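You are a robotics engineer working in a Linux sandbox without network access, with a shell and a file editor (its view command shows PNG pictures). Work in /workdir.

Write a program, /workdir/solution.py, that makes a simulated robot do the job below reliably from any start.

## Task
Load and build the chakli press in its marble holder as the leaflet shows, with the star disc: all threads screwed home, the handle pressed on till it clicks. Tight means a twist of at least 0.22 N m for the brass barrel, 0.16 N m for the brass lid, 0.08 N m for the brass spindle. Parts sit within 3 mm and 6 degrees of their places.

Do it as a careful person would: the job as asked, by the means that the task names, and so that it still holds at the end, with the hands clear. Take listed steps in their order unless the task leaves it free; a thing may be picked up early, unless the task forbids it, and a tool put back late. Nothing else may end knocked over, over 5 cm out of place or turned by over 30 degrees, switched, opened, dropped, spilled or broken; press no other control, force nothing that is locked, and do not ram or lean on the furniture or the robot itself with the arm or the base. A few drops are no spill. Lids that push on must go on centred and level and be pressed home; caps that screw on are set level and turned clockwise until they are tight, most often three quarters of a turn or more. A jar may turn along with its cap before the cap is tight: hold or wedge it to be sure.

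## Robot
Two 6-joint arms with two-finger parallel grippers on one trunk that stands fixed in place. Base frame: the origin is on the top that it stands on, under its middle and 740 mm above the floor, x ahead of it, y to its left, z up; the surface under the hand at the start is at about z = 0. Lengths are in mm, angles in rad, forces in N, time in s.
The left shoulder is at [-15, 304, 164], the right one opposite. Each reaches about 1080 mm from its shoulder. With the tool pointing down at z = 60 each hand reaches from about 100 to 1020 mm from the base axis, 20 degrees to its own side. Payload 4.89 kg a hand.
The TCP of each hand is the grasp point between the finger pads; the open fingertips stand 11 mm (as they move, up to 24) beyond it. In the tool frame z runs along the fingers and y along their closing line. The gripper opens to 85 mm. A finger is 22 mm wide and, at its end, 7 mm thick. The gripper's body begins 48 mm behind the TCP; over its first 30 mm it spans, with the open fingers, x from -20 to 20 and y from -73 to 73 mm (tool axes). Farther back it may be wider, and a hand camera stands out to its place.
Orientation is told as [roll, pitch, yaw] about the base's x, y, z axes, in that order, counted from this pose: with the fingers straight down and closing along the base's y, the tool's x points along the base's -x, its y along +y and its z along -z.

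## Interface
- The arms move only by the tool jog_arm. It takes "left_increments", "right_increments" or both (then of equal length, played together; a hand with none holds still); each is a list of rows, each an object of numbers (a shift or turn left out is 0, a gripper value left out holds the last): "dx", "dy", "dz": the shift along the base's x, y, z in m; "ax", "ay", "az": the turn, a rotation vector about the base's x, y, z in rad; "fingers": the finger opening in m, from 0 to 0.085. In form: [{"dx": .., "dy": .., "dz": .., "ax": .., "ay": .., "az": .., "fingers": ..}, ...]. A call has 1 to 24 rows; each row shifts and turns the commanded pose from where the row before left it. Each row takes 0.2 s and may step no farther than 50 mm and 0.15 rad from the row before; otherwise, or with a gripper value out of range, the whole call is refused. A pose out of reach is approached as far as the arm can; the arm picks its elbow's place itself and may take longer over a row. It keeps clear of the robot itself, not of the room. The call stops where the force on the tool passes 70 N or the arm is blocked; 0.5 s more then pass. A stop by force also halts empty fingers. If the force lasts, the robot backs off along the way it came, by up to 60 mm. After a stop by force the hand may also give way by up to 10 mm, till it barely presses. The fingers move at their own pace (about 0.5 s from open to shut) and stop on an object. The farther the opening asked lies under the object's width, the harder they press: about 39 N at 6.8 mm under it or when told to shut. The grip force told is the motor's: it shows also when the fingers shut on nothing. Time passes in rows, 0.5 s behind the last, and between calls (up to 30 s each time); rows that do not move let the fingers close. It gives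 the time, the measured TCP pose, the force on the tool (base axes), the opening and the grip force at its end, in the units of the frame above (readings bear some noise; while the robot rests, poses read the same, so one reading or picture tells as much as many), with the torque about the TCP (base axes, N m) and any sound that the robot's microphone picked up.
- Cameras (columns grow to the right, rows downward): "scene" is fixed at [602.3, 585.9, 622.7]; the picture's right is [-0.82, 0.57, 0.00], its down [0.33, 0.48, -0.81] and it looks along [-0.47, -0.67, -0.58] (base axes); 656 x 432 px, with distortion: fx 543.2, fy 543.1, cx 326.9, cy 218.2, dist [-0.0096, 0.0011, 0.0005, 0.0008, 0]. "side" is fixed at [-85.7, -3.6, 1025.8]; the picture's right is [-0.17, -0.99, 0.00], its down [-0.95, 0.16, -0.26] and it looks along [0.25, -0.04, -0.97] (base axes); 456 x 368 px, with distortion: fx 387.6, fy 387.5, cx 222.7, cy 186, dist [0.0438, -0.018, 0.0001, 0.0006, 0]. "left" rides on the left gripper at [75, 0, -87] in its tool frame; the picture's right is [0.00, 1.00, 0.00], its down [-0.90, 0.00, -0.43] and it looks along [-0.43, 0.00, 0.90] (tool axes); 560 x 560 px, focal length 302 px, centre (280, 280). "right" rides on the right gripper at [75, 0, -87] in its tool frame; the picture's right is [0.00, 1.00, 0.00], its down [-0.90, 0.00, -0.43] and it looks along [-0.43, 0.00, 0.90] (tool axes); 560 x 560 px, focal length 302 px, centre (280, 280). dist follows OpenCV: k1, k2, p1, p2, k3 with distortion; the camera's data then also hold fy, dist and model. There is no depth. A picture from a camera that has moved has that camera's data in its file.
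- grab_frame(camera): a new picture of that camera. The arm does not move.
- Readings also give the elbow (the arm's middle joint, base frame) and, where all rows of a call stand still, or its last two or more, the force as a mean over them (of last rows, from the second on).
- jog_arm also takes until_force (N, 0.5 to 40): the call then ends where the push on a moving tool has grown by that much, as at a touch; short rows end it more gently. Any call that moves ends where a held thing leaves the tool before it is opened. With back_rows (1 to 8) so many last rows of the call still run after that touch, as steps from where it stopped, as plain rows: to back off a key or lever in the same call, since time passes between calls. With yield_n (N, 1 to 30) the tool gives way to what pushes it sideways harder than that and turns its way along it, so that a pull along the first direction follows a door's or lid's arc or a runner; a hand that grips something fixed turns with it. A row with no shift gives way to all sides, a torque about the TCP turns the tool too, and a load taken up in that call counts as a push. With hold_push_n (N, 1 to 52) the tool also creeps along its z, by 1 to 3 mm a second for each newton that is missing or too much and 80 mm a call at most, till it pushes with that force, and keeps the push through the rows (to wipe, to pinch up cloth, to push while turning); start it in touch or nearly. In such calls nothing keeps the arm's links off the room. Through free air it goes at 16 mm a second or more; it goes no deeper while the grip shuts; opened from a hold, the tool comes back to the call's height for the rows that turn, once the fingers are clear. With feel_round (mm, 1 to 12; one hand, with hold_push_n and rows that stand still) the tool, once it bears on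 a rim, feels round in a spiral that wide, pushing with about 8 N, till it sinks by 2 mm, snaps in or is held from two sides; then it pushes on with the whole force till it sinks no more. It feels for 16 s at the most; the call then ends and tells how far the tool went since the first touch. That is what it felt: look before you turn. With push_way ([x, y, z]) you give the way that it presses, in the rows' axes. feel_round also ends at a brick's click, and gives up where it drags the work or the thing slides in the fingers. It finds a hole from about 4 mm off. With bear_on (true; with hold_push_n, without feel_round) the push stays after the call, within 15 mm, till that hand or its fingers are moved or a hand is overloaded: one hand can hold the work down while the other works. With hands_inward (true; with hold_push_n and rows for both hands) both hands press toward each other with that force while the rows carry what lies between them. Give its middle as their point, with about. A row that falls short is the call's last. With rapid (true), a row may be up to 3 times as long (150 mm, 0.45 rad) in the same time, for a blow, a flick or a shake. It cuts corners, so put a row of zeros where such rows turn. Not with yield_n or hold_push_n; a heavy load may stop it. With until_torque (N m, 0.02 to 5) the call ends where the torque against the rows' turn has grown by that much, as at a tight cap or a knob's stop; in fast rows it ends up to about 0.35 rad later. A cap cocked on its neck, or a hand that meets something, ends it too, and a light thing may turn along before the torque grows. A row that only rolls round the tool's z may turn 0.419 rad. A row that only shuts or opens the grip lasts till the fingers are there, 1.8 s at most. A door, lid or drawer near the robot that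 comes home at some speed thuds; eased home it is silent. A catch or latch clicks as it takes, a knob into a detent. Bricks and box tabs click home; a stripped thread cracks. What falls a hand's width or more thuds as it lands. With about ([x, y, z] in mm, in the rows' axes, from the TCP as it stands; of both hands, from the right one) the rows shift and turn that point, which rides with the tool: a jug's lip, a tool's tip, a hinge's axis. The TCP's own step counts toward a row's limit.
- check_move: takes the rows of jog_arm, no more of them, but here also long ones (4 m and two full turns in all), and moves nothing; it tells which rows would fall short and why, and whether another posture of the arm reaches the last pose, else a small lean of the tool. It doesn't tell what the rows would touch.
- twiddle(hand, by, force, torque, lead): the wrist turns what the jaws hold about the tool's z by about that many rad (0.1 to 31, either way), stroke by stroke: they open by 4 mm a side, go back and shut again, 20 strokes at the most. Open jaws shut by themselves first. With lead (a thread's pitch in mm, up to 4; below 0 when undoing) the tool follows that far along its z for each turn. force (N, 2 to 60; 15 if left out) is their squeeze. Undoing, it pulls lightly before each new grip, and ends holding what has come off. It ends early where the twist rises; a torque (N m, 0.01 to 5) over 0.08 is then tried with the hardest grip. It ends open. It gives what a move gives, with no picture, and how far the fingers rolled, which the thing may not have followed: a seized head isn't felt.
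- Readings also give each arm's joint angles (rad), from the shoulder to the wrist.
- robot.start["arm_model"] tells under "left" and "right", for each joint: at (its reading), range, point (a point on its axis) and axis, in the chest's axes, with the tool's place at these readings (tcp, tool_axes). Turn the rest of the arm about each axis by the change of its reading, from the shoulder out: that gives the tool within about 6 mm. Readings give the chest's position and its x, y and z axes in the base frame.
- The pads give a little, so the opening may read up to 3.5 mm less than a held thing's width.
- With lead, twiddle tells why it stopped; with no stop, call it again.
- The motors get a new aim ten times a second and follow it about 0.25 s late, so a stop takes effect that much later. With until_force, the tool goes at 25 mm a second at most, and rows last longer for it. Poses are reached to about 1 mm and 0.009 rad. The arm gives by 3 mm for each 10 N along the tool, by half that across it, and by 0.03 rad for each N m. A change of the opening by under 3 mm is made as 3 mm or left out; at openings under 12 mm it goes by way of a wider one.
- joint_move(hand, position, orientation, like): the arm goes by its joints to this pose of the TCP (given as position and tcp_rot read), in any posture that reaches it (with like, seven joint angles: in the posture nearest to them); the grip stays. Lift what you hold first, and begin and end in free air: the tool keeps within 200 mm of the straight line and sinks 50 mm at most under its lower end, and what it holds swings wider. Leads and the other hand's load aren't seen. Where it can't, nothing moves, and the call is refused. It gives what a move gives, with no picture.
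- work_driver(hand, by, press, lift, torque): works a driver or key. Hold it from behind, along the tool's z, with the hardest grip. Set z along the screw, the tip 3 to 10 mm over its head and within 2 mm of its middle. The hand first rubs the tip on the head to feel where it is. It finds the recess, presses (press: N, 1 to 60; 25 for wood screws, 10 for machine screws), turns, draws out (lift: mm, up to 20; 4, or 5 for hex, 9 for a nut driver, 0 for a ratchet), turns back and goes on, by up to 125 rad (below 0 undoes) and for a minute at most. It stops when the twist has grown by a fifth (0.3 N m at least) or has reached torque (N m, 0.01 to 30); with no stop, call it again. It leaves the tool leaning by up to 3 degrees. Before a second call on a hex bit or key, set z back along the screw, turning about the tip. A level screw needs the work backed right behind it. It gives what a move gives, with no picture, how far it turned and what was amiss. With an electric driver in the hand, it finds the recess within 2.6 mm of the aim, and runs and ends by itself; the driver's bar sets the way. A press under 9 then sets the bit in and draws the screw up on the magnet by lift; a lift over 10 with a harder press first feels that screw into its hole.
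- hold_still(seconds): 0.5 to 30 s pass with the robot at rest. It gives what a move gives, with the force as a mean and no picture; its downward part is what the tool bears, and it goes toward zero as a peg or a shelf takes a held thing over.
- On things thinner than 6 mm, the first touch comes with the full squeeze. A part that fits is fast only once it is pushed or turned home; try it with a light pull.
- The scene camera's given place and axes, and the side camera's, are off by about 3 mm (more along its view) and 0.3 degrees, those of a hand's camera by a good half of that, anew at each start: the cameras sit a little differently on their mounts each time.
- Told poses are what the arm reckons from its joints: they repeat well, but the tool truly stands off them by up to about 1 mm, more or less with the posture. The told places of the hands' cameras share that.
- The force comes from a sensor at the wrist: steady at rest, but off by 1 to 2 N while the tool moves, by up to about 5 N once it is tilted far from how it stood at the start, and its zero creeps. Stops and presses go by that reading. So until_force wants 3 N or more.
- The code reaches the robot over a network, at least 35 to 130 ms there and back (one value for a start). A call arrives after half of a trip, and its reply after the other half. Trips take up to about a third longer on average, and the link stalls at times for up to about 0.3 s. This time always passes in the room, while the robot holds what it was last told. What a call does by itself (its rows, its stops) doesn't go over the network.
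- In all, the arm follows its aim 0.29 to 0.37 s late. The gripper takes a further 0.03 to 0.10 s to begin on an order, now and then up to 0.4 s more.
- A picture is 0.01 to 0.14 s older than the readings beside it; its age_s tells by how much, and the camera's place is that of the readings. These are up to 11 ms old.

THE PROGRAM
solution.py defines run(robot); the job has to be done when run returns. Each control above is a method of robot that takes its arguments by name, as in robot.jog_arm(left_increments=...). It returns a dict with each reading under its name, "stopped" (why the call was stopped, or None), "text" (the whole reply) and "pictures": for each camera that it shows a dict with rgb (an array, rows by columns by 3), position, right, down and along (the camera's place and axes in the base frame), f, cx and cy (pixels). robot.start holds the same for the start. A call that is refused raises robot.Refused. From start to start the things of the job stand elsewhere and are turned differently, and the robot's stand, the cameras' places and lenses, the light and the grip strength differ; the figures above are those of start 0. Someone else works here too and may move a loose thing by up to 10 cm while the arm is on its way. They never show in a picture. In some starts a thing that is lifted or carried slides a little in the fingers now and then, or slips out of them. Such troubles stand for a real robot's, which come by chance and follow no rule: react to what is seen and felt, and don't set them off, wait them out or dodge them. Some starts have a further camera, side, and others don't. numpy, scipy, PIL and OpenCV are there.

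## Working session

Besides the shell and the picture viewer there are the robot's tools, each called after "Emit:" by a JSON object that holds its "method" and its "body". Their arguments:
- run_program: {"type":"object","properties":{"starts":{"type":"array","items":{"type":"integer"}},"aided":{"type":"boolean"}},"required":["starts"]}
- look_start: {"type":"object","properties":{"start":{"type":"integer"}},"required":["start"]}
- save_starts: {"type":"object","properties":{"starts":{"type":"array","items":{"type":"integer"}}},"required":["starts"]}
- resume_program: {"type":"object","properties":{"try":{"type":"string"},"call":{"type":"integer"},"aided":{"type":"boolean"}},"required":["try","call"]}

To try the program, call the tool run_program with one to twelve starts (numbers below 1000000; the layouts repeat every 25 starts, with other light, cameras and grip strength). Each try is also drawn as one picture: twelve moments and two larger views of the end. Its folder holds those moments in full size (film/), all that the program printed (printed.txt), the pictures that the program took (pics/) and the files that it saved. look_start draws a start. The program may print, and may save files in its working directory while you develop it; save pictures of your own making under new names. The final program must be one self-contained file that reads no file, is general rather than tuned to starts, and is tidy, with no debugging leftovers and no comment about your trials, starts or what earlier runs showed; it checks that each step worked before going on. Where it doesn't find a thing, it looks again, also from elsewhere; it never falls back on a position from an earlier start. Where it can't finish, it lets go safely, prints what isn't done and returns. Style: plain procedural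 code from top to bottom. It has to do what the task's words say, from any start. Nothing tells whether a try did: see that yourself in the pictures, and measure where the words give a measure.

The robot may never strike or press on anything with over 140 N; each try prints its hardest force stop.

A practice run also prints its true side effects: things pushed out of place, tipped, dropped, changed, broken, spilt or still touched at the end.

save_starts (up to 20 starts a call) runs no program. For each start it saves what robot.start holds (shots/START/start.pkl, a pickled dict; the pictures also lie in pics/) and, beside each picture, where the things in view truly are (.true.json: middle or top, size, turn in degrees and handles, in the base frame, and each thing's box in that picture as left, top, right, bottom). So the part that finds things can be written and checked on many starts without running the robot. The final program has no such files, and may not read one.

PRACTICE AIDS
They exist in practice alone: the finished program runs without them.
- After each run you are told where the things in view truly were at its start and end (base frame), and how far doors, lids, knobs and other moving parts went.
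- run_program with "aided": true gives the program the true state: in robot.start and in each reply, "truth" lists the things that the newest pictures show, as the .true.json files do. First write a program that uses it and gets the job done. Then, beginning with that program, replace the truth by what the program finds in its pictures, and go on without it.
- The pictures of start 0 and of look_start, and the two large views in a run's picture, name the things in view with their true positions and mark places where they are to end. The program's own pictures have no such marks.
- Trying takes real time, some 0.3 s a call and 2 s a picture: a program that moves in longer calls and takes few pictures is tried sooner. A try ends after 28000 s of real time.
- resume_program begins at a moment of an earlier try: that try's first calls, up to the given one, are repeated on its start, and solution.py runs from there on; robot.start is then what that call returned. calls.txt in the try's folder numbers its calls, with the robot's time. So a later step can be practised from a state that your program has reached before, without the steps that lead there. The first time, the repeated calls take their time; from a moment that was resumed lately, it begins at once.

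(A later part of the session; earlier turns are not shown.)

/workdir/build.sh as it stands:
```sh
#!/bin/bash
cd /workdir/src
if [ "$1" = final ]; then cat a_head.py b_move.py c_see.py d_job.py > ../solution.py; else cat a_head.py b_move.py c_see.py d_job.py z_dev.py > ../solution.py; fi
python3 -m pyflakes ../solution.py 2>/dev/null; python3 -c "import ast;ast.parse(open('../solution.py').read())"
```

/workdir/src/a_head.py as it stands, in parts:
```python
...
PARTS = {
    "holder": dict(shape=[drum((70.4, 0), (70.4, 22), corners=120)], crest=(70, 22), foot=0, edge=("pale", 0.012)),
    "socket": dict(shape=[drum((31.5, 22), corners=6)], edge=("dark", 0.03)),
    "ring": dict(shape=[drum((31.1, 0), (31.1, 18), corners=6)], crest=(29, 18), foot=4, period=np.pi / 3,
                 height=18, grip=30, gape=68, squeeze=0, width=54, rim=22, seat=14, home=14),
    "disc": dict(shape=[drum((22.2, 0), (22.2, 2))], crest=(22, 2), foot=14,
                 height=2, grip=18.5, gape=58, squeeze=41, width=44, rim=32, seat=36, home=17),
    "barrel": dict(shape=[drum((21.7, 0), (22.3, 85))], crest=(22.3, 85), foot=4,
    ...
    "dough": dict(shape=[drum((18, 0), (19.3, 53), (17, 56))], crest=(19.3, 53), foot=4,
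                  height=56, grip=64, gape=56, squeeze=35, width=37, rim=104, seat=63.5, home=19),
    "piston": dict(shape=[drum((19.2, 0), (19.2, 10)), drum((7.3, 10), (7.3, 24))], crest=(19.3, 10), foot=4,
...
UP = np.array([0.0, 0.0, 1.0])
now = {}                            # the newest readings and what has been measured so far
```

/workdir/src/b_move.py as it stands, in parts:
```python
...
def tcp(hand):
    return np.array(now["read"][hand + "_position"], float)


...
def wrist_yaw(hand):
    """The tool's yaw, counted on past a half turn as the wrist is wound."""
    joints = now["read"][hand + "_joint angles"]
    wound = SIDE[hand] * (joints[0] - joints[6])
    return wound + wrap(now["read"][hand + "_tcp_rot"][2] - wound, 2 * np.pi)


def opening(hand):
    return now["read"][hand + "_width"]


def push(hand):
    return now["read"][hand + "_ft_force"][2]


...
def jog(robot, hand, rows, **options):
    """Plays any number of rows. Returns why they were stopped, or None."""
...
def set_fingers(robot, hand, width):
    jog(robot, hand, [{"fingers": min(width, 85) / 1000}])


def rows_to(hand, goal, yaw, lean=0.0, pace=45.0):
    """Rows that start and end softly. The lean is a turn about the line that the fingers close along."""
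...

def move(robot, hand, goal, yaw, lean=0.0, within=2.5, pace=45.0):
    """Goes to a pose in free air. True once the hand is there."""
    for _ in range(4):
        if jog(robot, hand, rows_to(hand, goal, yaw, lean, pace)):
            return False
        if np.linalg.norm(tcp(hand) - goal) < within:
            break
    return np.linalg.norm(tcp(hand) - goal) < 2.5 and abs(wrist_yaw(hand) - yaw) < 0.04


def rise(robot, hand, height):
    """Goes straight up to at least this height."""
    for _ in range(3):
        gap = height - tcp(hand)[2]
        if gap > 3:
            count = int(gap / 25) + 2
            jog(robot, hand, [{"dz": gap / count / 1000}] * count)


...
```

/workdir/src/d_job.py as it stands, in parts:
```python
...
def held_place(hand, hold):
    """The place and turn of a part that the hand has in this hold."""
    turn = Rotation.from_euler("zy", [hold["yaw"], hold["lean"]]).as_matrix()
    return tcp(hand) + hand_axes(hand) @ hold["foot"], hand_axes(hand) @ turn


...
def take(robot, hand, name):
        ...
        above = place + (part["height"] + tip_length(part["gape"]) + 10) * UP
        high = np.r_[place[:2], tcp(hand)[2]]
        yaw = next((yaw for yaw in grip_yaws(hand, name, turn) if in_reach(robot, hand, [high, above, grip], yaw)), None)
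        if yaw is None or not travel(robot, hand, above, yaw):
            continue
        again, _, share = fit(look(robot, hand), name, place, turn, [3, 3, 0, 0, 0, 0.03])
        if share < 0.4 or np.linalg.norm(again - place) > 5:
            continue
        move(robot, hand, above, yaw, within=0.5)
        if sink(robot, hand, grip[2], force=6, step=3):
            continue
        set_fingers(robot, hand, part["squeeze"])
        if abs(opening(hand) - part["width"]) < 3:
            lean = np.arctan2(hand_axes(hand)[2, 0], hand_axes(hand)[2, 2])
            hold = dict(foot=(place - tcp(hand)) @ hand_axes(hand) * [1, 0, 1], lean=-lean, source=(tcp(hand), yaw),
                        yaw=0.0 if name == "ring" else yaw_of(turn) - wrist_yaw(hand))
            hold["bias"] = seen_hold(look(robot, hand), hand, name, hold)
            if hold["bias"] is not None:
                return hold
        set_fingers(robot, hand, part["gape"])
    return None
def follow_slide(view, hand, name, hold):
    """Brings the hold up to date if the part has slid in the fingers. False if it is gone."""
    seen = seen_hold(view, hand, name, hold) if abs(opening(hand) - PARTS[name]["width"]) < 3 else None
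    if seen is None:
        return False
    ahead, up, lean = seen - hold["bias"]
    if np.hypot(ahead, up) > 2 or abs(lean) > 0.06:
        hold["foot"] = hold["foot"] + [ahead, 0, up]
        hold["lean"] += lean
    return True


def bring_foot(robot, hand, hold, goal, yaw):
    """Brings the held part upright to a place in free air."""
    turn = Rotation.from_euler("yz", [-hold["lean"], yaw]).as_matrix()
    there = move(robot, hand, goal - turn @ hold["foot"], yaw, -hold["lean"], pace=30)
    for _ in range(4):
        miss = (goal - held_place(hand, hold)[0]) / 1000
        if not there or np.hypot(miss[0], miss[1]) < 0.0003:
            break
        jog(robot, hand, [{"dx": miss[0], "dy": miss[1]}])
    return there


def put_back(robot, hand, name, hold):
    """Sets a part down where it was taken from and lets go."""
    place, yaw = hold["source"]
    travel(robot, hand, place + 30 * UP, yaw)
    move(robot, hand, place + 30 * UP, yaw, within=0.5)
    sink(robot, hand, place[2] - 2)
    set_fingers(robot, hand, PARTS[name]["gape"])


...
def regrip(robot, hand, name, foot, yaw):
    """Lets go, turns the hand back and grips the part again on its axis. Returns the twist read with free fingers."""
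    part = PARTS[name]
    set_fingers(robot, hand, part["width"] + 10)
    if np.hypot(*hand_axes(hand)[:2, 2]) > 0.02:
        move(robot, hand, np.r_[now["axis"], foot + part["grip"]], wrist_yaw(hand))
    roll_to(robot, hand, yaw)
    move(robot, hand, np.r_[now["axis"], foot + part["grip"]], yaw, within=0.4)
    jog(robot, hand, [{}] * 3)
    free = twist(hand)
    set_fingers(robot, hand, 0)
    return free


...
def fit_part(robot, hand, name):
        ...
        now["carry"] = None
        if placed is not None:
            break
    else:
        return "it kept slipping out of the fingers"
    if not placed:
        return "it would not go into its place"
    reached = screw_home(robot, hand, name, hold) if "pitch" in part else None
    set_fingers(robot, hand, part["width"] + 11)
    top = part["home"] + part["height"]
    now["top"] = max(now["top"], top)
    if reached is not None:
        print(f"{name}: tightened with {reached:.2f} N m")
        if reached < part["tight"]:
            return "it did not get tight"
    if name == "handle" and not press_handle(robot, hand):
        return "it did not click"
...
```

View /workdir/v/a.png

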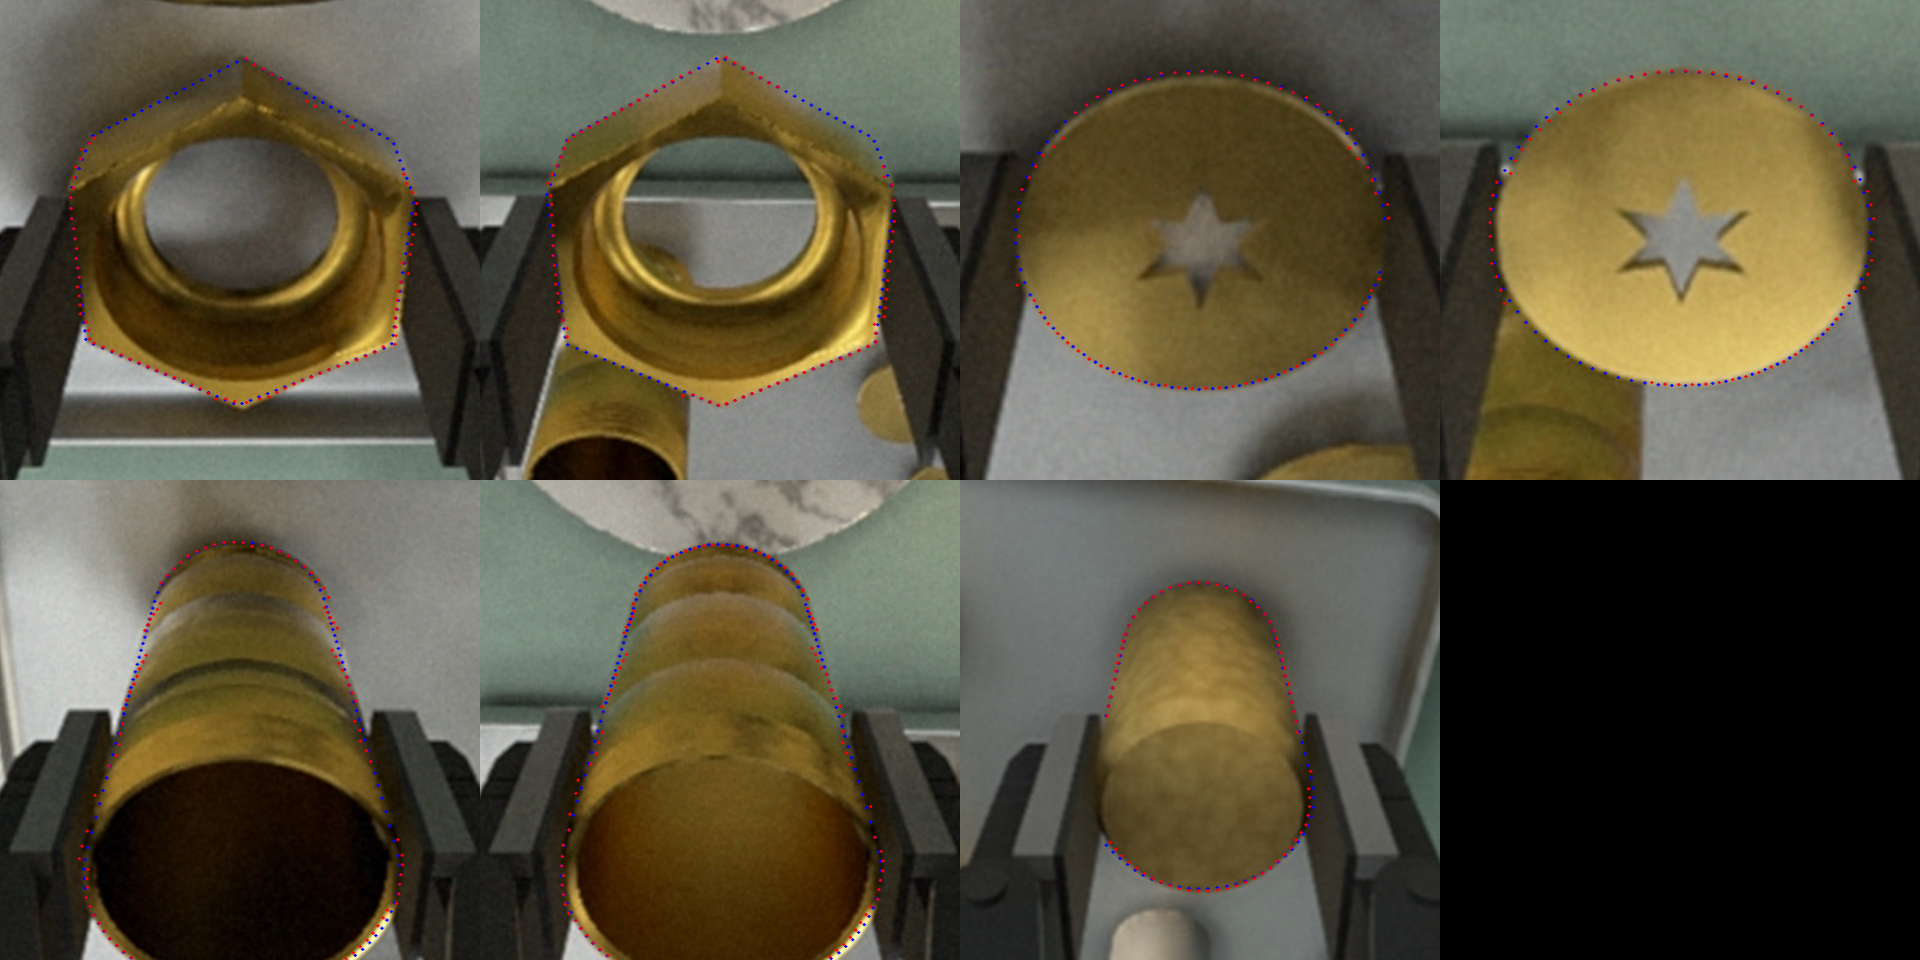

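```bash
cd /workdir/src && cat > ../ed.py <<'E'
def sub(s,a,b):
    assert s.count(a)==1,(s.count(a),a)
    return s.replace(a,b)
def cut(s,a,b,new):
    i=s.index(a); j=s.index(b,i+1) if b else len(s)
    return s[:i]+new+s[j:]
def rd(n): return open('/workdir/src/'+n).read()
def wr(n,s): open('/workdir/src/'+n,'w').write(s)
E
cd .. && python3 - <<'E'
from ed import *
a=rd('a_head.py')
a=sub(a,"squeeze=41, width=44","squeeze=38, width=44")
a=sub(a,"squeeze=35, width=37","squeeze=31.5, width=33")
wr('a_head.py',a)
b=rd('b_move.py')
b=cut(b,'def move(','def rise(','''def move(robot, hand, goal, yaw, lean=0.0, pace=45.0):
    """Goes to a pose in free air. True once the hand is there."""
    for _ in range(3):
        if jog(robot, hand, rows_to(hand, goal, yaw, lean, pace)):
            return False
        if np.linalg.norm(tcp(hand) - goal) < 2.5:
            return abs(wrist_yaw(hand) - yaw) < 0.04
    return False


def trim(robot, hand, miss):
    """Takes out a small miss in x and y, in whole steps of the arm's finest move."""
    x, y = np.rint(np.asarray(miss[:2]) / 1.25) * 0.0012
    if x or y:
        jog(robot, hand, [{"dx": x, "dy": y}])


''')
b=sub(b,'''def push(hand):''','''def holds(hand, name):
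    return abs(opening(hand) - PARTS[name]["width"]) < 3 and now["read"][hand + "_grip_force"] > 1.2


def push(hand):''')
wr('b_move.py',b)
d=rd('d_job.py')
d=sub(d,"        move(robot, hand, above, yaw, within=0.5)\n","        trim(robot, hand, above - tcp(hand))\n")
d=sub(d,'''        if abs(opening(hand) - part["width"]) < 3:''','''        if holds(hand, name):''')
d=sub(d,'''if abs(opening(hand) - PARTS[name]["width"]) < 3 else None''','''if holds(hand, name) else None''')
d=sub(d,'''    if np.hypot(ahead, up) > 2 or abs(lean) > 0.06:''','''    if np.hypot(ahead, up) > 4 or abs(lean) > 0.08:''')
d=cut(d,'''    there = move(robot, hand, goal - turn''','def put_back','''    if not move(robot, hand, goal - turn @ hold["foot"], yaw, -hold["lean"], pace=30):
        return False
    trim(robot, hand, goal - held_place(hand, hold)[0])
    return True


''')
d=sub(d,"    move(robot, hand, place + 30 * UP, yaw, within=0.5)\n","    trim(robot, hand, place - tcp(hand))\n")
d=sub(d,'''    move(robot, hand, np.r_[now["axis"], foot + part["grip"]], yaw, within=0.4)
''','''    move(robot, hand, np.r_[now["axis"], foot + part["grip"]], yaw)
    trim(robot, hand, now["axis"] - tcp(hand)[:2])
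''')
d=sub(d,'''set_fingers(robot, hand, part["width"] + 11)''','''set_fingers(robot, hand, part["gape"] - 3)''')
wr('d_job.py',d)
E
./build.sh
```

```text
(no output)
```

Emit:
{"method": "run_program", "body": {"starts": [3,1,2,4], "aided": true}}

```text
start 3: the program ran to its end; ended at 700 s after 419 calls; force stops 0; side effects: none; picture: runs/022_start3/film.png
truly, at the start (base frame, mm): marble holder middle [139.0, 5.0, 11.0], turned -84.0 degrees; brass ring middle [172.0, 270.0, 13.0], turned -91.0 degrees; star disc middle [62.0, 230.0, 15.0], turned -91.0 degrees; chilled dough log middle [214.0, -189.0, 32.0], turned -96.0 degrees; brass piston middle [137.0, -181.0, 16.0], turned -96.0 degrees; brass barrel middle [170.0, 183.0, 47.0], turned -91.0 degrees; brass lid middle [124.0, -270.0, 16.0], turned -96.0 degrees; brass spindle middle [203.0, -282.0, 45.0], turned -96.0 degrees; wooden handle middle [54.0, -220.0, 13.0], turned -96.0 degrees; press leaflet middle [393.0, 0.0, 133.0], turned -93.0 degrees; spindle tray middle [134.0, -229.0, 13.0], turned -96.0 degrees
truly, at the end (base frame, mm): marble holder middle [137.0, 3.0, 11.0], turned -84.0 degrees; brass ring middle [137.0, 3.0, 23.0], turned -82.0 degrees; star disc middle [137.0, 3.0, 18.0], turned -90.0 degrees; chilled dough log middle [136.0, 4.0, 47.0], turned -101.0 degrees; brass piston middle [136.0, 3.0, 87.0], turned -95.0 degrees; brass barrel middle [137.0, 3.0, 61.0], turned -99.0 degrees; brass lid middle [137.0, 3.0, 106.0], turned -95.0 degrees; brass spindle middle [137.0, 3.0, 145.0], turned -92.0 degrees; wooden handle middle [137.0, 3.0, 183.0], turned -82.0 degrees; press leaflet middle [393.0, 0.0, 133.0], turned -93.0 degrees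; ribbon disc middle [36.0, 176.0, 15.0], turned -91.0 degrees; disc tray middle [109.0, 229.0, 7.0], turned -91.0 degrees; spindle tray middle [134.0, -229.0, 13.0], turned -96.0 degrees; sev disc middle [39.0, 286.0, 15.0], turned -91.0 degrees
ring: top felt at 31.8 mm, should be 32
disc: top felt at 18.6 mm, should be 19
barrel: tightened with 0.44 N m
barrel: top felt at 103.9 mm, should be 104
piston: top felt at 99.9 mm, should be 99
lid: tightened with 0.30 N m
lid: top felt at 118.2 mm, should be 118
spindle: tightened with 0.15 N m
spindle: top felt at 185.9 mm, should be 186
handle: top felt at 192.2 mm, should be 192
The press is loaded and built.

start 1: the program ran to its end; ended at 659 s after 408 calls; force stops 0; side effects: none; picture: runs/022_start1/film.png
truly, at the start (base frame, mm): marble holder middle [189.0, -9.0, 11.0], turned -58.0 degrees; brass ring middle [241.0, 273.0, 13.0], turned -88.0 degrees; star disc middle [133.0, 227.0, 15.0], turned -88.0 degrees; chilled dough log middle [260.0, -174.0, 32.0], turned -92.0 degrees; brass piston middle [183.0, -171.0, 16.0], turned -92.0 degrees; brass barrel middle [244.0, 186.0, 47.0], turned -88.0 degrees; brass lid middle [176.0, -261.0, 16.0], turned -92.0 degrees; brass spindle middle [256.0, -267.0, 45.0], turned -92.0 degrees; wooden handle middle [103.0, -216.0, 13.0], turned -92.0 degrees; press leaflet middle [455.0, 19.0, 133.0], turned -94.0 degrees; spindle tray middle [183.0, -219.0, 13.0], turned -92.0 degrees
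truly, at the end (base frame, mm): marble holder middle [188.0, -8.0, 11.0], turned -58.0 degrees; brass ring middle [188.0, -8.0, 23.0], turned -120.0 degrees; star disc middle [187.0, -8.0, 18.0], turned -90.0 degrees; chilled dough log middle [187.0, -8.0, 47.0], turned -95.0 degrees; brass piston middle [188.0, -8.0, 87.0], turned -94.0 degrees; brass barrel middle [188.0, -8.0, 61.0], turned -100.0 degrees; brass lid middle [188.0, -8.0, 106.0], turned -95.0 degrees; brass spindle middle [188.0, -8.0, 145.0], turned -94.0 degrees; wooden handle middle [188.0, -8.0, 183.0], turned -118.0 degrees; press leaflet middle [455.0, 19.0, 133.0], turned -94.0 degrees; ribbon disc middle [111.0, 171.0, 15.0], turned -88.0 degrees; spindle tray middle [183.0, -219.0, 13.0], turned -92.0 degrees; disc tray middle [180.0, 229.0, 7.0], turned -88.0 degrees; sev disc middle [106.0, 281.0, 15.0], turned -88.0 degrees
ring: top felt at 32.0 mm, should be 32
disc: top felt at 19.0 mm, should be 19
barrel: tightened with 0.33 N m
barrel: top felt at 104.1 mm, should be 104
piston: top felt at 100.0 mm, should be 99
lid: tightened with 0.25 N m
lid: top felt at 118.1 mm, should be 118
spindle: tightened with 0.40 N m
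spindle: top felt at 186.1 mm, should be 186
handle: top felt at 192.4 mm, should be 192
The press is loaded and built.

start 2: the program ran to its end; ended at 662 s after 410 calls; force stops 0; side effects: none; picture: runs/022_start2/film.png
truly, at the start (base frame, mm): marble holder middle [173.0, 17.0, 11.0], turned -101.0 degrees; brass ring middle [223.0, 288.0, 13.0], turned -97.0 degrees; star disc middle [110.0, 260.0, 15.0], turned -97.0 degrees; chilled dough log middle [264.0, -184.0, 32.0], turned -92.0 degrees; brass piston middle [187.0, -181.0, 16.0], turned -92.0 degrees; brass barrel middle [212.0, 202.0, 47.0], turned -97.0 degrees; brass lid middle [181.0, -271.0, 16.0], turned -92.0 degrees; brass spindle middle [261.0, -277.0, 45.0], turned -92.0 degrees; wooden handle middle [108.0, -226.0, 13.0], turned -92.0 degrees; press leaflet middle [442.0, -11.0, 133.0], turned -90.0 degrees; spindle tray middle [187.0, -229.0, 13.0], turned -92.0 degrees
truly, at the end (base frame, mm): marble holder middle [173.0, 17.0, 11.0], turned -101.0 degrees; brass ring middle [173.0, 17.0, 23.0], turned -99.0 degrees; star disc middle [173.0, 17.0, 18.0], turned -100.0 degrees; chilled dough log middle [173.0, 17.0, 47.0], turned -90.0 degrees; brass piston middle [173.0, 17.0, 87.0], turned -88.0 degrees; brass barrel middle [173.0, 17.0, 61.0], turned -105.0 degrees; brass lid middle [173.0, 17.0, 106.0], turned -85.0 degrees; brass spindle middle [173.0, 17.0, 145.0], turned -81.0 degrees; wooden handle middle [173.0, 17.0, 183.0], turned -99.0 degrees; press leaflet middle [442.0, -11.0, 133.0], turned -90.0 degrees; ribbon disc middle [78.0, 208.0, 15.0], turned -97.0 degrees; disc tray middle [156.0, 254.0, 7.0], turned -97.0 degrees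; spindle tray middle [187.0, -229.0, 13.0], turned -92.0 degrees; sev disc middle [92.0, 318.0, 15.0], turned -97.0 degrees
ring: top felt at 31.2 mm, should be 32
disc: top felt at 18.1 mm, should be 19
barrel: tightened with 0.40 N m
barrel: top felt at 103.2 mm, should be 104
piston: top felt at 99.9 mm, should be 99
lid: tightened with 0.25 N m
lid: top felt at 118.1 mm, should be 118
spindle: tightened with 0.14 N m
spindle: top felt at 186.1 mm, should be 186
handle: top felt at 192.3 mm, should be 192
The press is loaded and built.

start 4: the program ran to its end; ended at 692 s after 412 calls; force stops 0; side effects: none; picture: runs/022_start4/film.png
truly, at the start (base frame, mm): marble holder middle [150.0, -6.0, 11.0], turned -91.0 degrees; brass ring middle [180.0, 269.0, 13.0], turned -90.0 degrees; star disc middle [71.0, 227.0, 15.0], turned -90.0 degrees; chilled dough log middle [210.0, -179.0, 32.0], turned -94.0 degrees; brass piston middle [133.0, -174.0, 16.0], turned -94.0 degrees; brass barrel middle [180.0, 182.0, 47.0], turned -90.0 degrees; brass lid middle [124.0, -263.0, 16.0], turned -94.0 degrees; brass spindle middle [204.0, -272.0, 45.0], turned -94.0 degrees; wooden handle middle [52.0, -216.0, 13.0], turned -94.0 degrees; press leaflet middle [411.0, 31.0, 133.0], turned -86.0 degrees; spindle tray middle [132.0, -222.0, 13.0], turned -94.0 degrees
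truly, at the end (base frame, mm): marble holder middle [151.0, -6.0, 11.0], turned -91.0 degrees; brass ring middle [151.0, -6.0, 23.0], turned -90.0 degrees; star disc middle [150.0, -6.0, 18.0], turned -89.0 degrees; chilled dough log middle [151.0, -5.0, 47.0], turned -93.0 degrees; brass piston middle [150.0, -6.0, 87.0], turned -98.0 degrees; brass barrel middle [151.0, -6.0, 61.0], turned -98.0 degrees; brass lid middle [151.0, -6.0, 106.0], turned -89.0 degrees; brass spindle middle [151.0, -6.0, 145.0], turned -92.0 degrees; wooden handle middle [151.0, -6.0, 183.0], turned -91.0 degrees; press leaflet middle [411.0, 31.0, 133.0], turned -86.0 degrees; ribbon disc middle [46.0, 172.0, 15.0], turned -90.0 degrees; spindle tray middle [132.0, -222.0, 13.0], turned -94.0 degrees; disc tray middle [118.0, 227.0, 7.0], turned -90.0 degrees; sev disc middle [46.0, 282.0, 15.0], turned -90.0 degrees
ring: top felt at 31.9 mm, should be 32
disc: top felt at 18.6 mm, should be 19
barrel: tightened with 0.41 N m
barrel: top felt at 103.9 mm, should be 104
piston: top felt at 99.7 mm, should be 99
lid: tightened with 0.26 N m
lid: top felt at 118.0 mm, should be 118
spindle: tightened with 0.24 N m
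spindle: top felt at 186.3 mm, should be 186
handle: top felt at 192.1 mm, should be 192
The press is loaded and built.
```

```bash
cd /workdir && wc -l src/*.py && cat src/a_head.py src/b_move.py
```

```text
   58 src/a_head.py
  150 src/b_move.py
  158 src/c_see.py
  377 src/d_job.py
   72 src/z_dev.py
  815 total
"""Loads and builds the chakli press in its marble holder.

Each part is found with a hand camera by fitting its outline, taken from above, set in place under a force guard
and then checked by touch. Lengths are in mm, angles in rad, forces in N and twists in N m.
"""
import cv2
import numpy as np
from scipy.ndimage import gaussian_filter1d, map_coordinates
from scipy.optimize import least_squares
from scipy.spatial.transform import Rotation


def drum(*circles, corners=48):
    """Corners of a convex upright body, given by its circles as (radius, height)."""
    a = np.arange(corners) * 2 * np.pi / corners
    return np.vstack([np.column_stack([r * np.cos(a), r * np.sin(a), np.full(corners, z)]) for r, z in circles])


def handle_arm(way):
    """Corners of one wooden arm of the handle."""
    return drum((5.5, 10), (8.3, 46), (4, 50), corners=16)[:, [2, 0, 1]] * [way, 1, 1] + [0, 0, 9]


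# shape: convex bodies, measured from the middle of the foot. crest: radius and height of the circle seen from above.
# foot: height where it waits. period: turn after which it looks the same. grip: height of the TCP over the foot.
# gape, squeeze, width: finger openings before, asked for and in the grip.
# rim, seat, home: height of the foot where it would catch on an edge, where it is let down to, and where it ends.
PARTS = {
    "holder": dict(shape=[drum((70.4, 0), (70.4, 22), corners=120)], crest=(70, 22), foot=0, edge=("pale", 0.012)),
    "socket": dict(shape=[drum((31.5, 22), corners=6)], edge=("dark", 0.03)),
    "ring": dict(shape=[drum((31.1, 0), (31.1, 18), corners=6)], crest=(29, 18), foot=4, period=np.pi / 3,
                 height=18, grip=30, gape=68, squeeze=0, width=54, rim=22, seat=14, home=14),
    "disc": dict(shape=[drum((22.2, 0), (22.2, 2))], crest=(22, 2), foot=14,
                 height=2, grip=18.5, gape=58, squeeze=38, width=44, rim=32, seat=36, home=17),
    "barrel": dict(shape=[drum((21.7, 0), (22.3, 85))], crest=(22.3, 85), foot=4,
                   height=85, grip=76, gape=62, squeeze=0, width=44.5, rim=32, seat=25, home=19,
                   pitch=2.0, tight=0.22, twist=0.33),
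    "dough": dict(shape=[drum((18, 0), (19.3, 53), (17, 56))], crest=(19.3, 53), foot=4,
                  height=56, grip=64, gape=56, squeeze=31.5, width=33, rim=104, seat=63.5, home=19),
    "piston": dict(shape=[drum((19.2, 0), (19.2, 10)), drum((7.3, 10), (7.3, 24))], crest=(19.3, 10), foot=4,
                   height=24, grip=38, gape=36, squeeze=0, width=16, rim=104, seat=91, home=75),
    "lid": dict(shape=[drum((25.8, 0), (25.8, 12)), drum((9.5, 12), (9.5, 24))], crest=(26, 12), foot=4,
                height=24, grip=23, gape=67, squeeze=0, width=53, rim=104, seat=100, home=94,
                pitch=2.0, tight=0.16, twist=0.25),
    "spindle": dict(shape=[drum((5.7, 0), (5.7, 59)), drum((12.3, 59), (12.3, 70.5)), drum((4, 70.5), (4, 82))],
                    crest=(12.5, 70.5), foot=4,
                    height=82, grip=76, gape=44, squeeze=0, width=25.5, rim=118, seat=114, home=104,
                    pitch=2.5, tight=0.08, twist=0.14),
    "handle": dict(shape=[drum((10.8, 0), (10.8, 18)), handle_arm(1), handle_arm(-1)], crest=(11, 18), foot=4,
                   period=np.pi, height=18, grip=28, gape=38, squeeze=0, width=22, rim=186, seat=175, home=174),
}
SIDE = {"right": 1, "left": -1}     # each hand works across, at the tray on this side of the holder
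LENS = np.array([-75.0, 0.0, 87.0])  # the hand camera's place, in the axes of a hand that points down
UP = np.array([0.0, 0.0, 1.0])

now = {}                            # the newest readings and what has been measured so far


# ---------------------------------------------------------------- moving

def about_z(angle):
    return Rotation.from_rotvec(UP * angle).as_matrix()


def wrap(angle, period):
    return (angle + period / 2) % period - period / 2


def tcp(hand):
    return np.array(now["read"][hand + "_position"], float)


def hand_axes(hand):
    """x away from the hand camera, y along the fingers' closing line, z up the fingers."""
    return Rotation.from_euler("xyz", now["read"][hand + "_tcp_rot"]).as_matrix()


def wrist_yaw(hand):
    """The tool's yaw, counted on past a half turn as the wrist is wound."""
    joints = now["read"][hand + "_joint angles"]
    wound = SIDE[hand] * (joints[0] - joints[6])
    return wound + wrap(now["read"][hand + "_tcp_rot"][2] - wound, 2 * np.pi)


def opening(hand):
    return now["read"][hand + "_width"]


def holds(hand, name):
    return abs(opening(hand) - PARTS[name]["width"]) < 3 and now["read"][hand + "_grip_force"] > 1.2


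def push(hand):
    return now["read"][hand + "_ft_force"][2]


def twist(hand):
    return now["read"][hand + "_wrist_torque"][2]


def tip_length(width):
    """How far the fingertips stand beyond the TCP at this opening."""
    return np.interp(width, [0, 14, 26, 39, 44, 54, 70, 85], [24, 24.2, 23.7, 22.5, 21.8, 20.1, 15.8, 11])


def jog(robot, hand, rows, **options):
    """Plays any number of rows. Returns why they were stopped, or None."""
    for first in range(0, len(rows), 24):
        now["read"] = robot.jog_arm(**{hand + "_increments": rows[first:first + 24]}, **options)
        if now["read"]["stopped"]:
            break
    return now["read"]["stopped"]


def set_fingers(robot, hand, width):
    jog(robot, hand, [{"fingers": min(width, 85) / 1000}])


def rows_to(hand, goal, yaw, lean=0.0, pace=45.0):
    """Rows that start and end softly. The lean is a turn about the line that the fingers close along."""
    shift, yaw_now = np.asarray(goal) - tcp(hand), wrist_yaw(hand)
    tilt_now = Rotation.from_matrix(about_z(-yaw_now) @ hand_axes(hand)).as_rotvec()
    tilt = np.array([0, lean, 0]) - tilt_now
    angle = np.hypot(yaw - yaw_now, np.linalg.norm(tilt))
    count = int(np.pi / 2 * max(np.linalg.norm(shift) / pace, angle / 0.14)) + 1
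    done = (1 - np.cos(np.linspace(0, np.pi, count + 1)))[:, None] / 2
    turned = Rotation.from_rotvec(UP * (yaw_now + done * (yaw - yaw_now))) * Rotation.from_rotvec(tilt_now + done * tilt)
    steps = np.hstack([np.diff(done, axis=0) * shift / 1000, (turned[1:] * turned[:-1].inv()).as_rotvec()])
    return [dict(zip(("dx", "dy", "dz", "ax", "ay", "az"), map(float, step))) for step in steps]


def move(robot, hand, goal, yaw, lean=0.0, pace=45.0):
    """Goes to a pose in free air. True once the hand is there."""
    for _ in range(3):
        if jog(robot, hand, rows_to(hand, goal, yaw, lean, pace)):
            return False
        if np.linalg.norm(tcp(hand) - goal) < 2.5:
            return abs(wrist_yaw(hand) - yaw) < 0.04
    return False


def trim(robot, hand, miss):
    """Takes out a small miss in x and y, in whole steps of the arm's finest move."""
    x, y = np.rint(np.asarray(miss[:2]) / 1.25) * 0.0012
    if x or y:
        jog(robot, hand, [{"dx": x, "dy": y}])


def rise(robot, hand, height):
    """Goes straight up to at least this height."""
    for _ in range(3):
        gap = height - tcp(hand)[2]
        if gap > 3:
            count = int(gap / 25) + 2
            jog(robot, hand, [{"dz": gap / count / 1000}] * count)


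def safe_height():
    """The height from which the fingers and their load clear everything on the table."""
    return max(now["top"], 90) + 45 if now["carry"] is None else now["carry"]


def travel(robot, hand, goal, yaw):
    """Goes to a pose by way of the safe height."""
    rise(robot, hand, safe_height())
    if goal[2] < safe_height() - 5 and not move(robot, hand, [goal[0], goal[1], safe_height()], yaw):
        return False
    return move(robot, hand, goal, yaw)


def roll_to(robot, hand, yaw):
    turn = yaw - wrist_yaw(hand)
    count = int(abs(turn) / 0.4) + 1
    jog(robot, hand, [{"az": turn / count}] * count)


def sink(robot, hand, height, force=4.0, step=1.0):
    """Goes straight down to this height. True if something is touched on the way."""
    free = push(hand)
    for _ in range(12):
        drop = min(tcp(hand)[2] - height, 24 * step)
        if drop < 0.5:
            break
        count = int(np.ceil(drop / step))
        if jog(robot, hand, [{"dz": -drop / count / 1000}] * count, until_force=force) or push(hand) - free > force:
            return True
    return False


def in_reach(robot, hand, places, yaw):
    """Whether the hand can go through these places, turning to this yaw on the way to the first."""
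    shifts = np.diff([tcp(hand)] + list(places), axis=0) / 1000
    rows = [dict(zip(("dx", "dy", "dz"), map(float, shift))) for shift in shifts]
    rows[0]["az"] = float(yaw - wrist_yaw(hand))
    return "every row is in reach" in robot.check_move(**{hand + "_increments": rows})["text"]


def bring_camera_over(robot, hand, spot, height):
    """Brings the hand camera as nearly straight over a spot as the arm allows."""
    yaw = SIDE[hand] * np.pi / 2
    rise(robot, hand, safe_height())
    for share in (1, 0.65, 0.3, 0, -0.5):
        goal = np.r_[spot[:2] - share * (about_z(yaw) @ LENS)[:2], height]
        if in_reach(robot, hand, [goal + 25 * UP, goal], yaw):
            return travel(robot, hand, goal, yaw)
    return False
```

```bash
cd /workdir && cat src/c_see.py
```

```text
# ---------------------------------------------------------------- seeing

def camera(picture, fix):
    """A picture's camera, shifted and turned on its mount by the six numbers of fix."""
    axes = Rotation.from_matrix(np.column_stack([picture["right"], picture["down"], picture["along"]])).as_matrix()
    return dict(eye=np.array(picture["position"]) + axes @ fix[:3], axes=axes @ Rotation.from_rotvec(fix[3:]).as_matrix(),
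                focal=picture["f"], middle=np.array([picture["cx"], picture["cy"]]) - 0.5)


def look(robot, hand):
    """A picture of the hand camera, as three shades: warm (brass, dough, wood), pale (marble on green) and dark."""
    picture = robot.grab_frame(camera=hand)["pictures"][hand]
    red, green, blue = cv2.split(cv2.GaussianBlur(np.asarray(picture["rgb"], np.float32), (0, 0), 0.6))
    return dict(camera(picture, now["fix"][hand]), picture=picture, tcp=tcp(hand), hand=hand_axes(hand),
                opening=opening(hand), warm=(red - blue) / (red + blue + 30), pale=(red - green) / (red + green + 30),
                dark=-np.log(red + green + blue + 30))


def project(view, points):
    seen = (points - view["eye"]) @ view["axes"]
    return seen[..., :2] / np.maximum(seen[..., 2:], 1) * view["focal"] + view["middle"]


def shade_at(view, shade, pixels):
    return map_coordinates(view[shade], [pixels[..., 1], pixels[..., 0]], order=1, mode="nearest")


def in_sight(view, points):
    """Which points lie in the picture and not behind the gripper."""
    pixels = project(view, points)
    x, y, z = np.moveaxis((points - view["tcp"]) @ view["hand"] - LENS, -1, 0)
    ahead, aside, below = np.maximum([x, abs(y), -z], 1e-6)
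    enters = np.maximum((-LENS[0] - 12) / ahead, (view["opening"] / 2 + 0.5) / aside)
    leaves = np.minimum((-LENS[0] + 20) / ahead, (LENS[2] + tip_length(view["opening"]) + 1) / below)
    framed = (pixels > 4).all(-1) & (pixels < view["middle"] * [1.98, 1.74]).all(-1)
    return framed & (enters > np.minimum(leaves, 1))


def outline(view, shape, place, turn, cover=()):
    """Points of a shape that lie on its outline in a view, and the outward directions there in the picture."""
    bodies = [body @ turn.T + place for body in shape] + list(cover)
    sides, points, normals = [], [], []
    for body in bodies:
        pixels = project(view, body)
        order = cv2.convexHull(pixels.astype(np.float32), returnPoints=False)[:, 0]
        along = pixels[np.roll(order, -1)] - pixels[order]
        length = np.linalg.norm(along, axis=1) + 1e-9
        normal = along[:, ::-1] * [1, -1] / length[:, None]
        sides.append((normal, (normal * pixels[order]).sum(1)))
        passed = np.r_[0, np.cumsum(length)]
        marks = np.linspace(0, passed[-1], int(min(passed[-1] / 2, 400)) + 3)[1:-1]
        side = np.searchsorted(passed, marks) - 1
        share = ((marks - passed[side]) / length[side])[:, None]
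        points.append(body[order][side] * (1 - share) + body[np.roll(order, -1)][side] * share)
        normals.append(normal[side])
    owner = np.concatenate([np.full(len(some), k) for k, some in enumerate(points)])
    points, normals = np.vstack(points), np.vstack(normals)
    pixels = project(view, points)
    keep = (owner < len(shape)) & in_sight(view, points)
    for k, (normal, offset) in enumerate(sides):
        keep &= (owner == k) | ((pixels @ normal.T - offset).max(1) > 1.5)
    return points[keep], normals[keep]


def edges(view, name, place, turn, reach, cover=()):
    """For each outline point: the point, its direction, how many pixels out the picture's edge lies, and if one does."""
    points, normals = outline(view, PARTS[name]["shape"], place, turn, cover)
    shade, least = PARTS[name].get("edge", ("warm", 0.035))
    steps = np.arange(-reach - 2, reach + 2.1, 0.5)
    profile = shade_at(view, shade, project(view, points)[:, None] + steps[:, None] * normals[:, None])
    fall = -2 * gaussian_filter1d(profile, 1.5, axis=1, order=1, mode="nearest")
    row = np.arange(len(points))
    best = 2 + np.argmax((fall * np.exp(-0.5 * (steps / reach) ** 2))[:, 2:-2], axis=1)
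    best += np.argmax([fall[row, best - 1], fall[row, best], fall[row, best + 1]], axis=0) - 1
    before, peak, after = fall[row, best - 1], fall[row, best], fall[row, best + 1]
    out = steps[best] + 0.5 * np.clip(0.5 * (before - after) / np.minimum(before - 2 * peak + after, -1e-9), -1, 1)
    return points, normals, out, peak > least


def fit(view, name, place, turn, slack, frame=np.eye(3), cover=(), reaches=(7, 4, 2, 2)):
    """Shifts and turns a part along the axes of frame, as freely as the six numbers of slack allow, till its outline
    meets the picture's edges, which may lie a little out or in all round.
    Returns its place, its turn and the share of the outline that is met."""
    stiffness = (np.r_[slack, 0.15] + 1e-9) ** -2
    moved, share = np.zeros(7), 0.0
    for reach in reaches:
        points, normals, out, found = edges(view, name, place, turn, reach, cover)
        if found.sum() < 12:
            return place, turn, 0.0
        points, normals, out = points[found], normals[found], out[found] - moved[6]
        ways = [np.broadcast_to(axis, points.shape) for axis in frame.T]
        ways += [np.cross(axis, points - place) for axis in frame.T]
        pixels = project(view, points)
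        slope = [((project(view, points + way / 1000) - pixels) * normals).sum(1) * 1000 for way in ways]
        slope = np.column_stack(slope + [np.ones(len(points))])
        step = np.zeros(7)
        for _ in range(6):
            weight = 1 / (1 + ((out - slope @ step) * 3 / reach) ** 2)
            step = np.linalg.solve(slope.T * weight @ slope + np.diag(stiffness), slope.T * weight @ out - moved * stiffness)
        moved += step
        place, turn = place + frame @ step[:3], Rotation.from_rotvec(frame @ step[3:6]).as_matrix() @ turn
        share = (abs(out - slope @ step + moved[6] - np.clip(moved[6], -0.7, 0.7)) < 1.2).sum() / max(len(found), 40)
    return place, turn, share


def likely_places(view, name, foot, count):
    """The places in the work area where the view shows most of a circle like the part's crest."""
    radius, height = PARTS[name]["crest"]
    shade, least = ("pale", 0.035) if name == "holder" else ("warm", 0.12)
    x, y = np.meshgrid(np.arange(-140, 440, 2.0), np.arange(-460, 460, 2.0), indexing="ij")
    plane = np.dstack([x, y, np.full(x.shape, foot + height)])
    flat = np.where(in_sight(view, plane), shade_at(view, shade, project(view, plane)), np.nan)
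    votes = np.zeros(x.shape)
    for angle in np.arange(40) * np.pi / 20:
        inner, outer = (np.roll(flat, np.rint(-r / 2 * np.array([np.cos(angle), np.sin(angle)])).astype(int), (0, 1))
                        for r in (radius - 4, radius + 4.5))
        votes += inner - outer > least
    votes = cv2.GaussianBlur(votes, (0, 0), 1.0)
    places = []
    while len(places) < count and votes.max() > 10:
        best = np.unravel_index(np.argmax(votes), votes.shape)
        places.append(np.array([x[best], y[best], foot]))
        votes[np.hypot(x - x[best], y - y[best]) < 14] = 0
    return places


def has_star(view, place):
    """Whether the disc at this place has a wide hole in its middle and none farther out."""
    def metal(radii):
        return shade_at(view, "warm", project(view, drum(*[(r, 2) for r in radii], corners=72) + place))
    brass, outer = np.median(metal([18, 19])), metal(range(11, 18))
    return (metal([1, 2, 3]) < 0.7 * brass).mean() > 0.75 and np.percentile(outer, 1.5) > 0.75 * brass


def sightings(view, name, cover=()):
    """Where a part may stand in a view, as (share of the outline met, place, turn), best first."""
    part, found = PARTS[name], []
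    yaws = np.arange(0, part.get("period", 0.1), 0.4)
    for spot in likely_places(view, name, part["foot"], 6):
        for yaw in yaws:
            slack = [20, 20, 0, 0, 0, 1 if "period" in part else 0]
            place, turn, share = fit(view, name, spot, about_z(yaw), slack, cover=cover)
            if share > 0.55 and (name != "disc" or has_star(view, place)):
                found.append((share, place, turn))
    return sorted(found, key=lambda sighting: -sighting[0])


def yaw_of(turn):
    return np.arctan2(turn[1, 0], turn[0, 0])


def socket_yaw(view, middle):
    """The direction of a corner of the holder's socket, which is darker than the marble round it."""
    fits = [fit(view, "socket", middle, about_z(yaw), [0.3, 0.3, 0, 0, 0, 0.3], reaches=(5, 3, 2, 2))
            for yaw in np.arange(8) * np.pi / 24]
    return yaw_of(max(fits, key=lambda found: found[2])[1])
```

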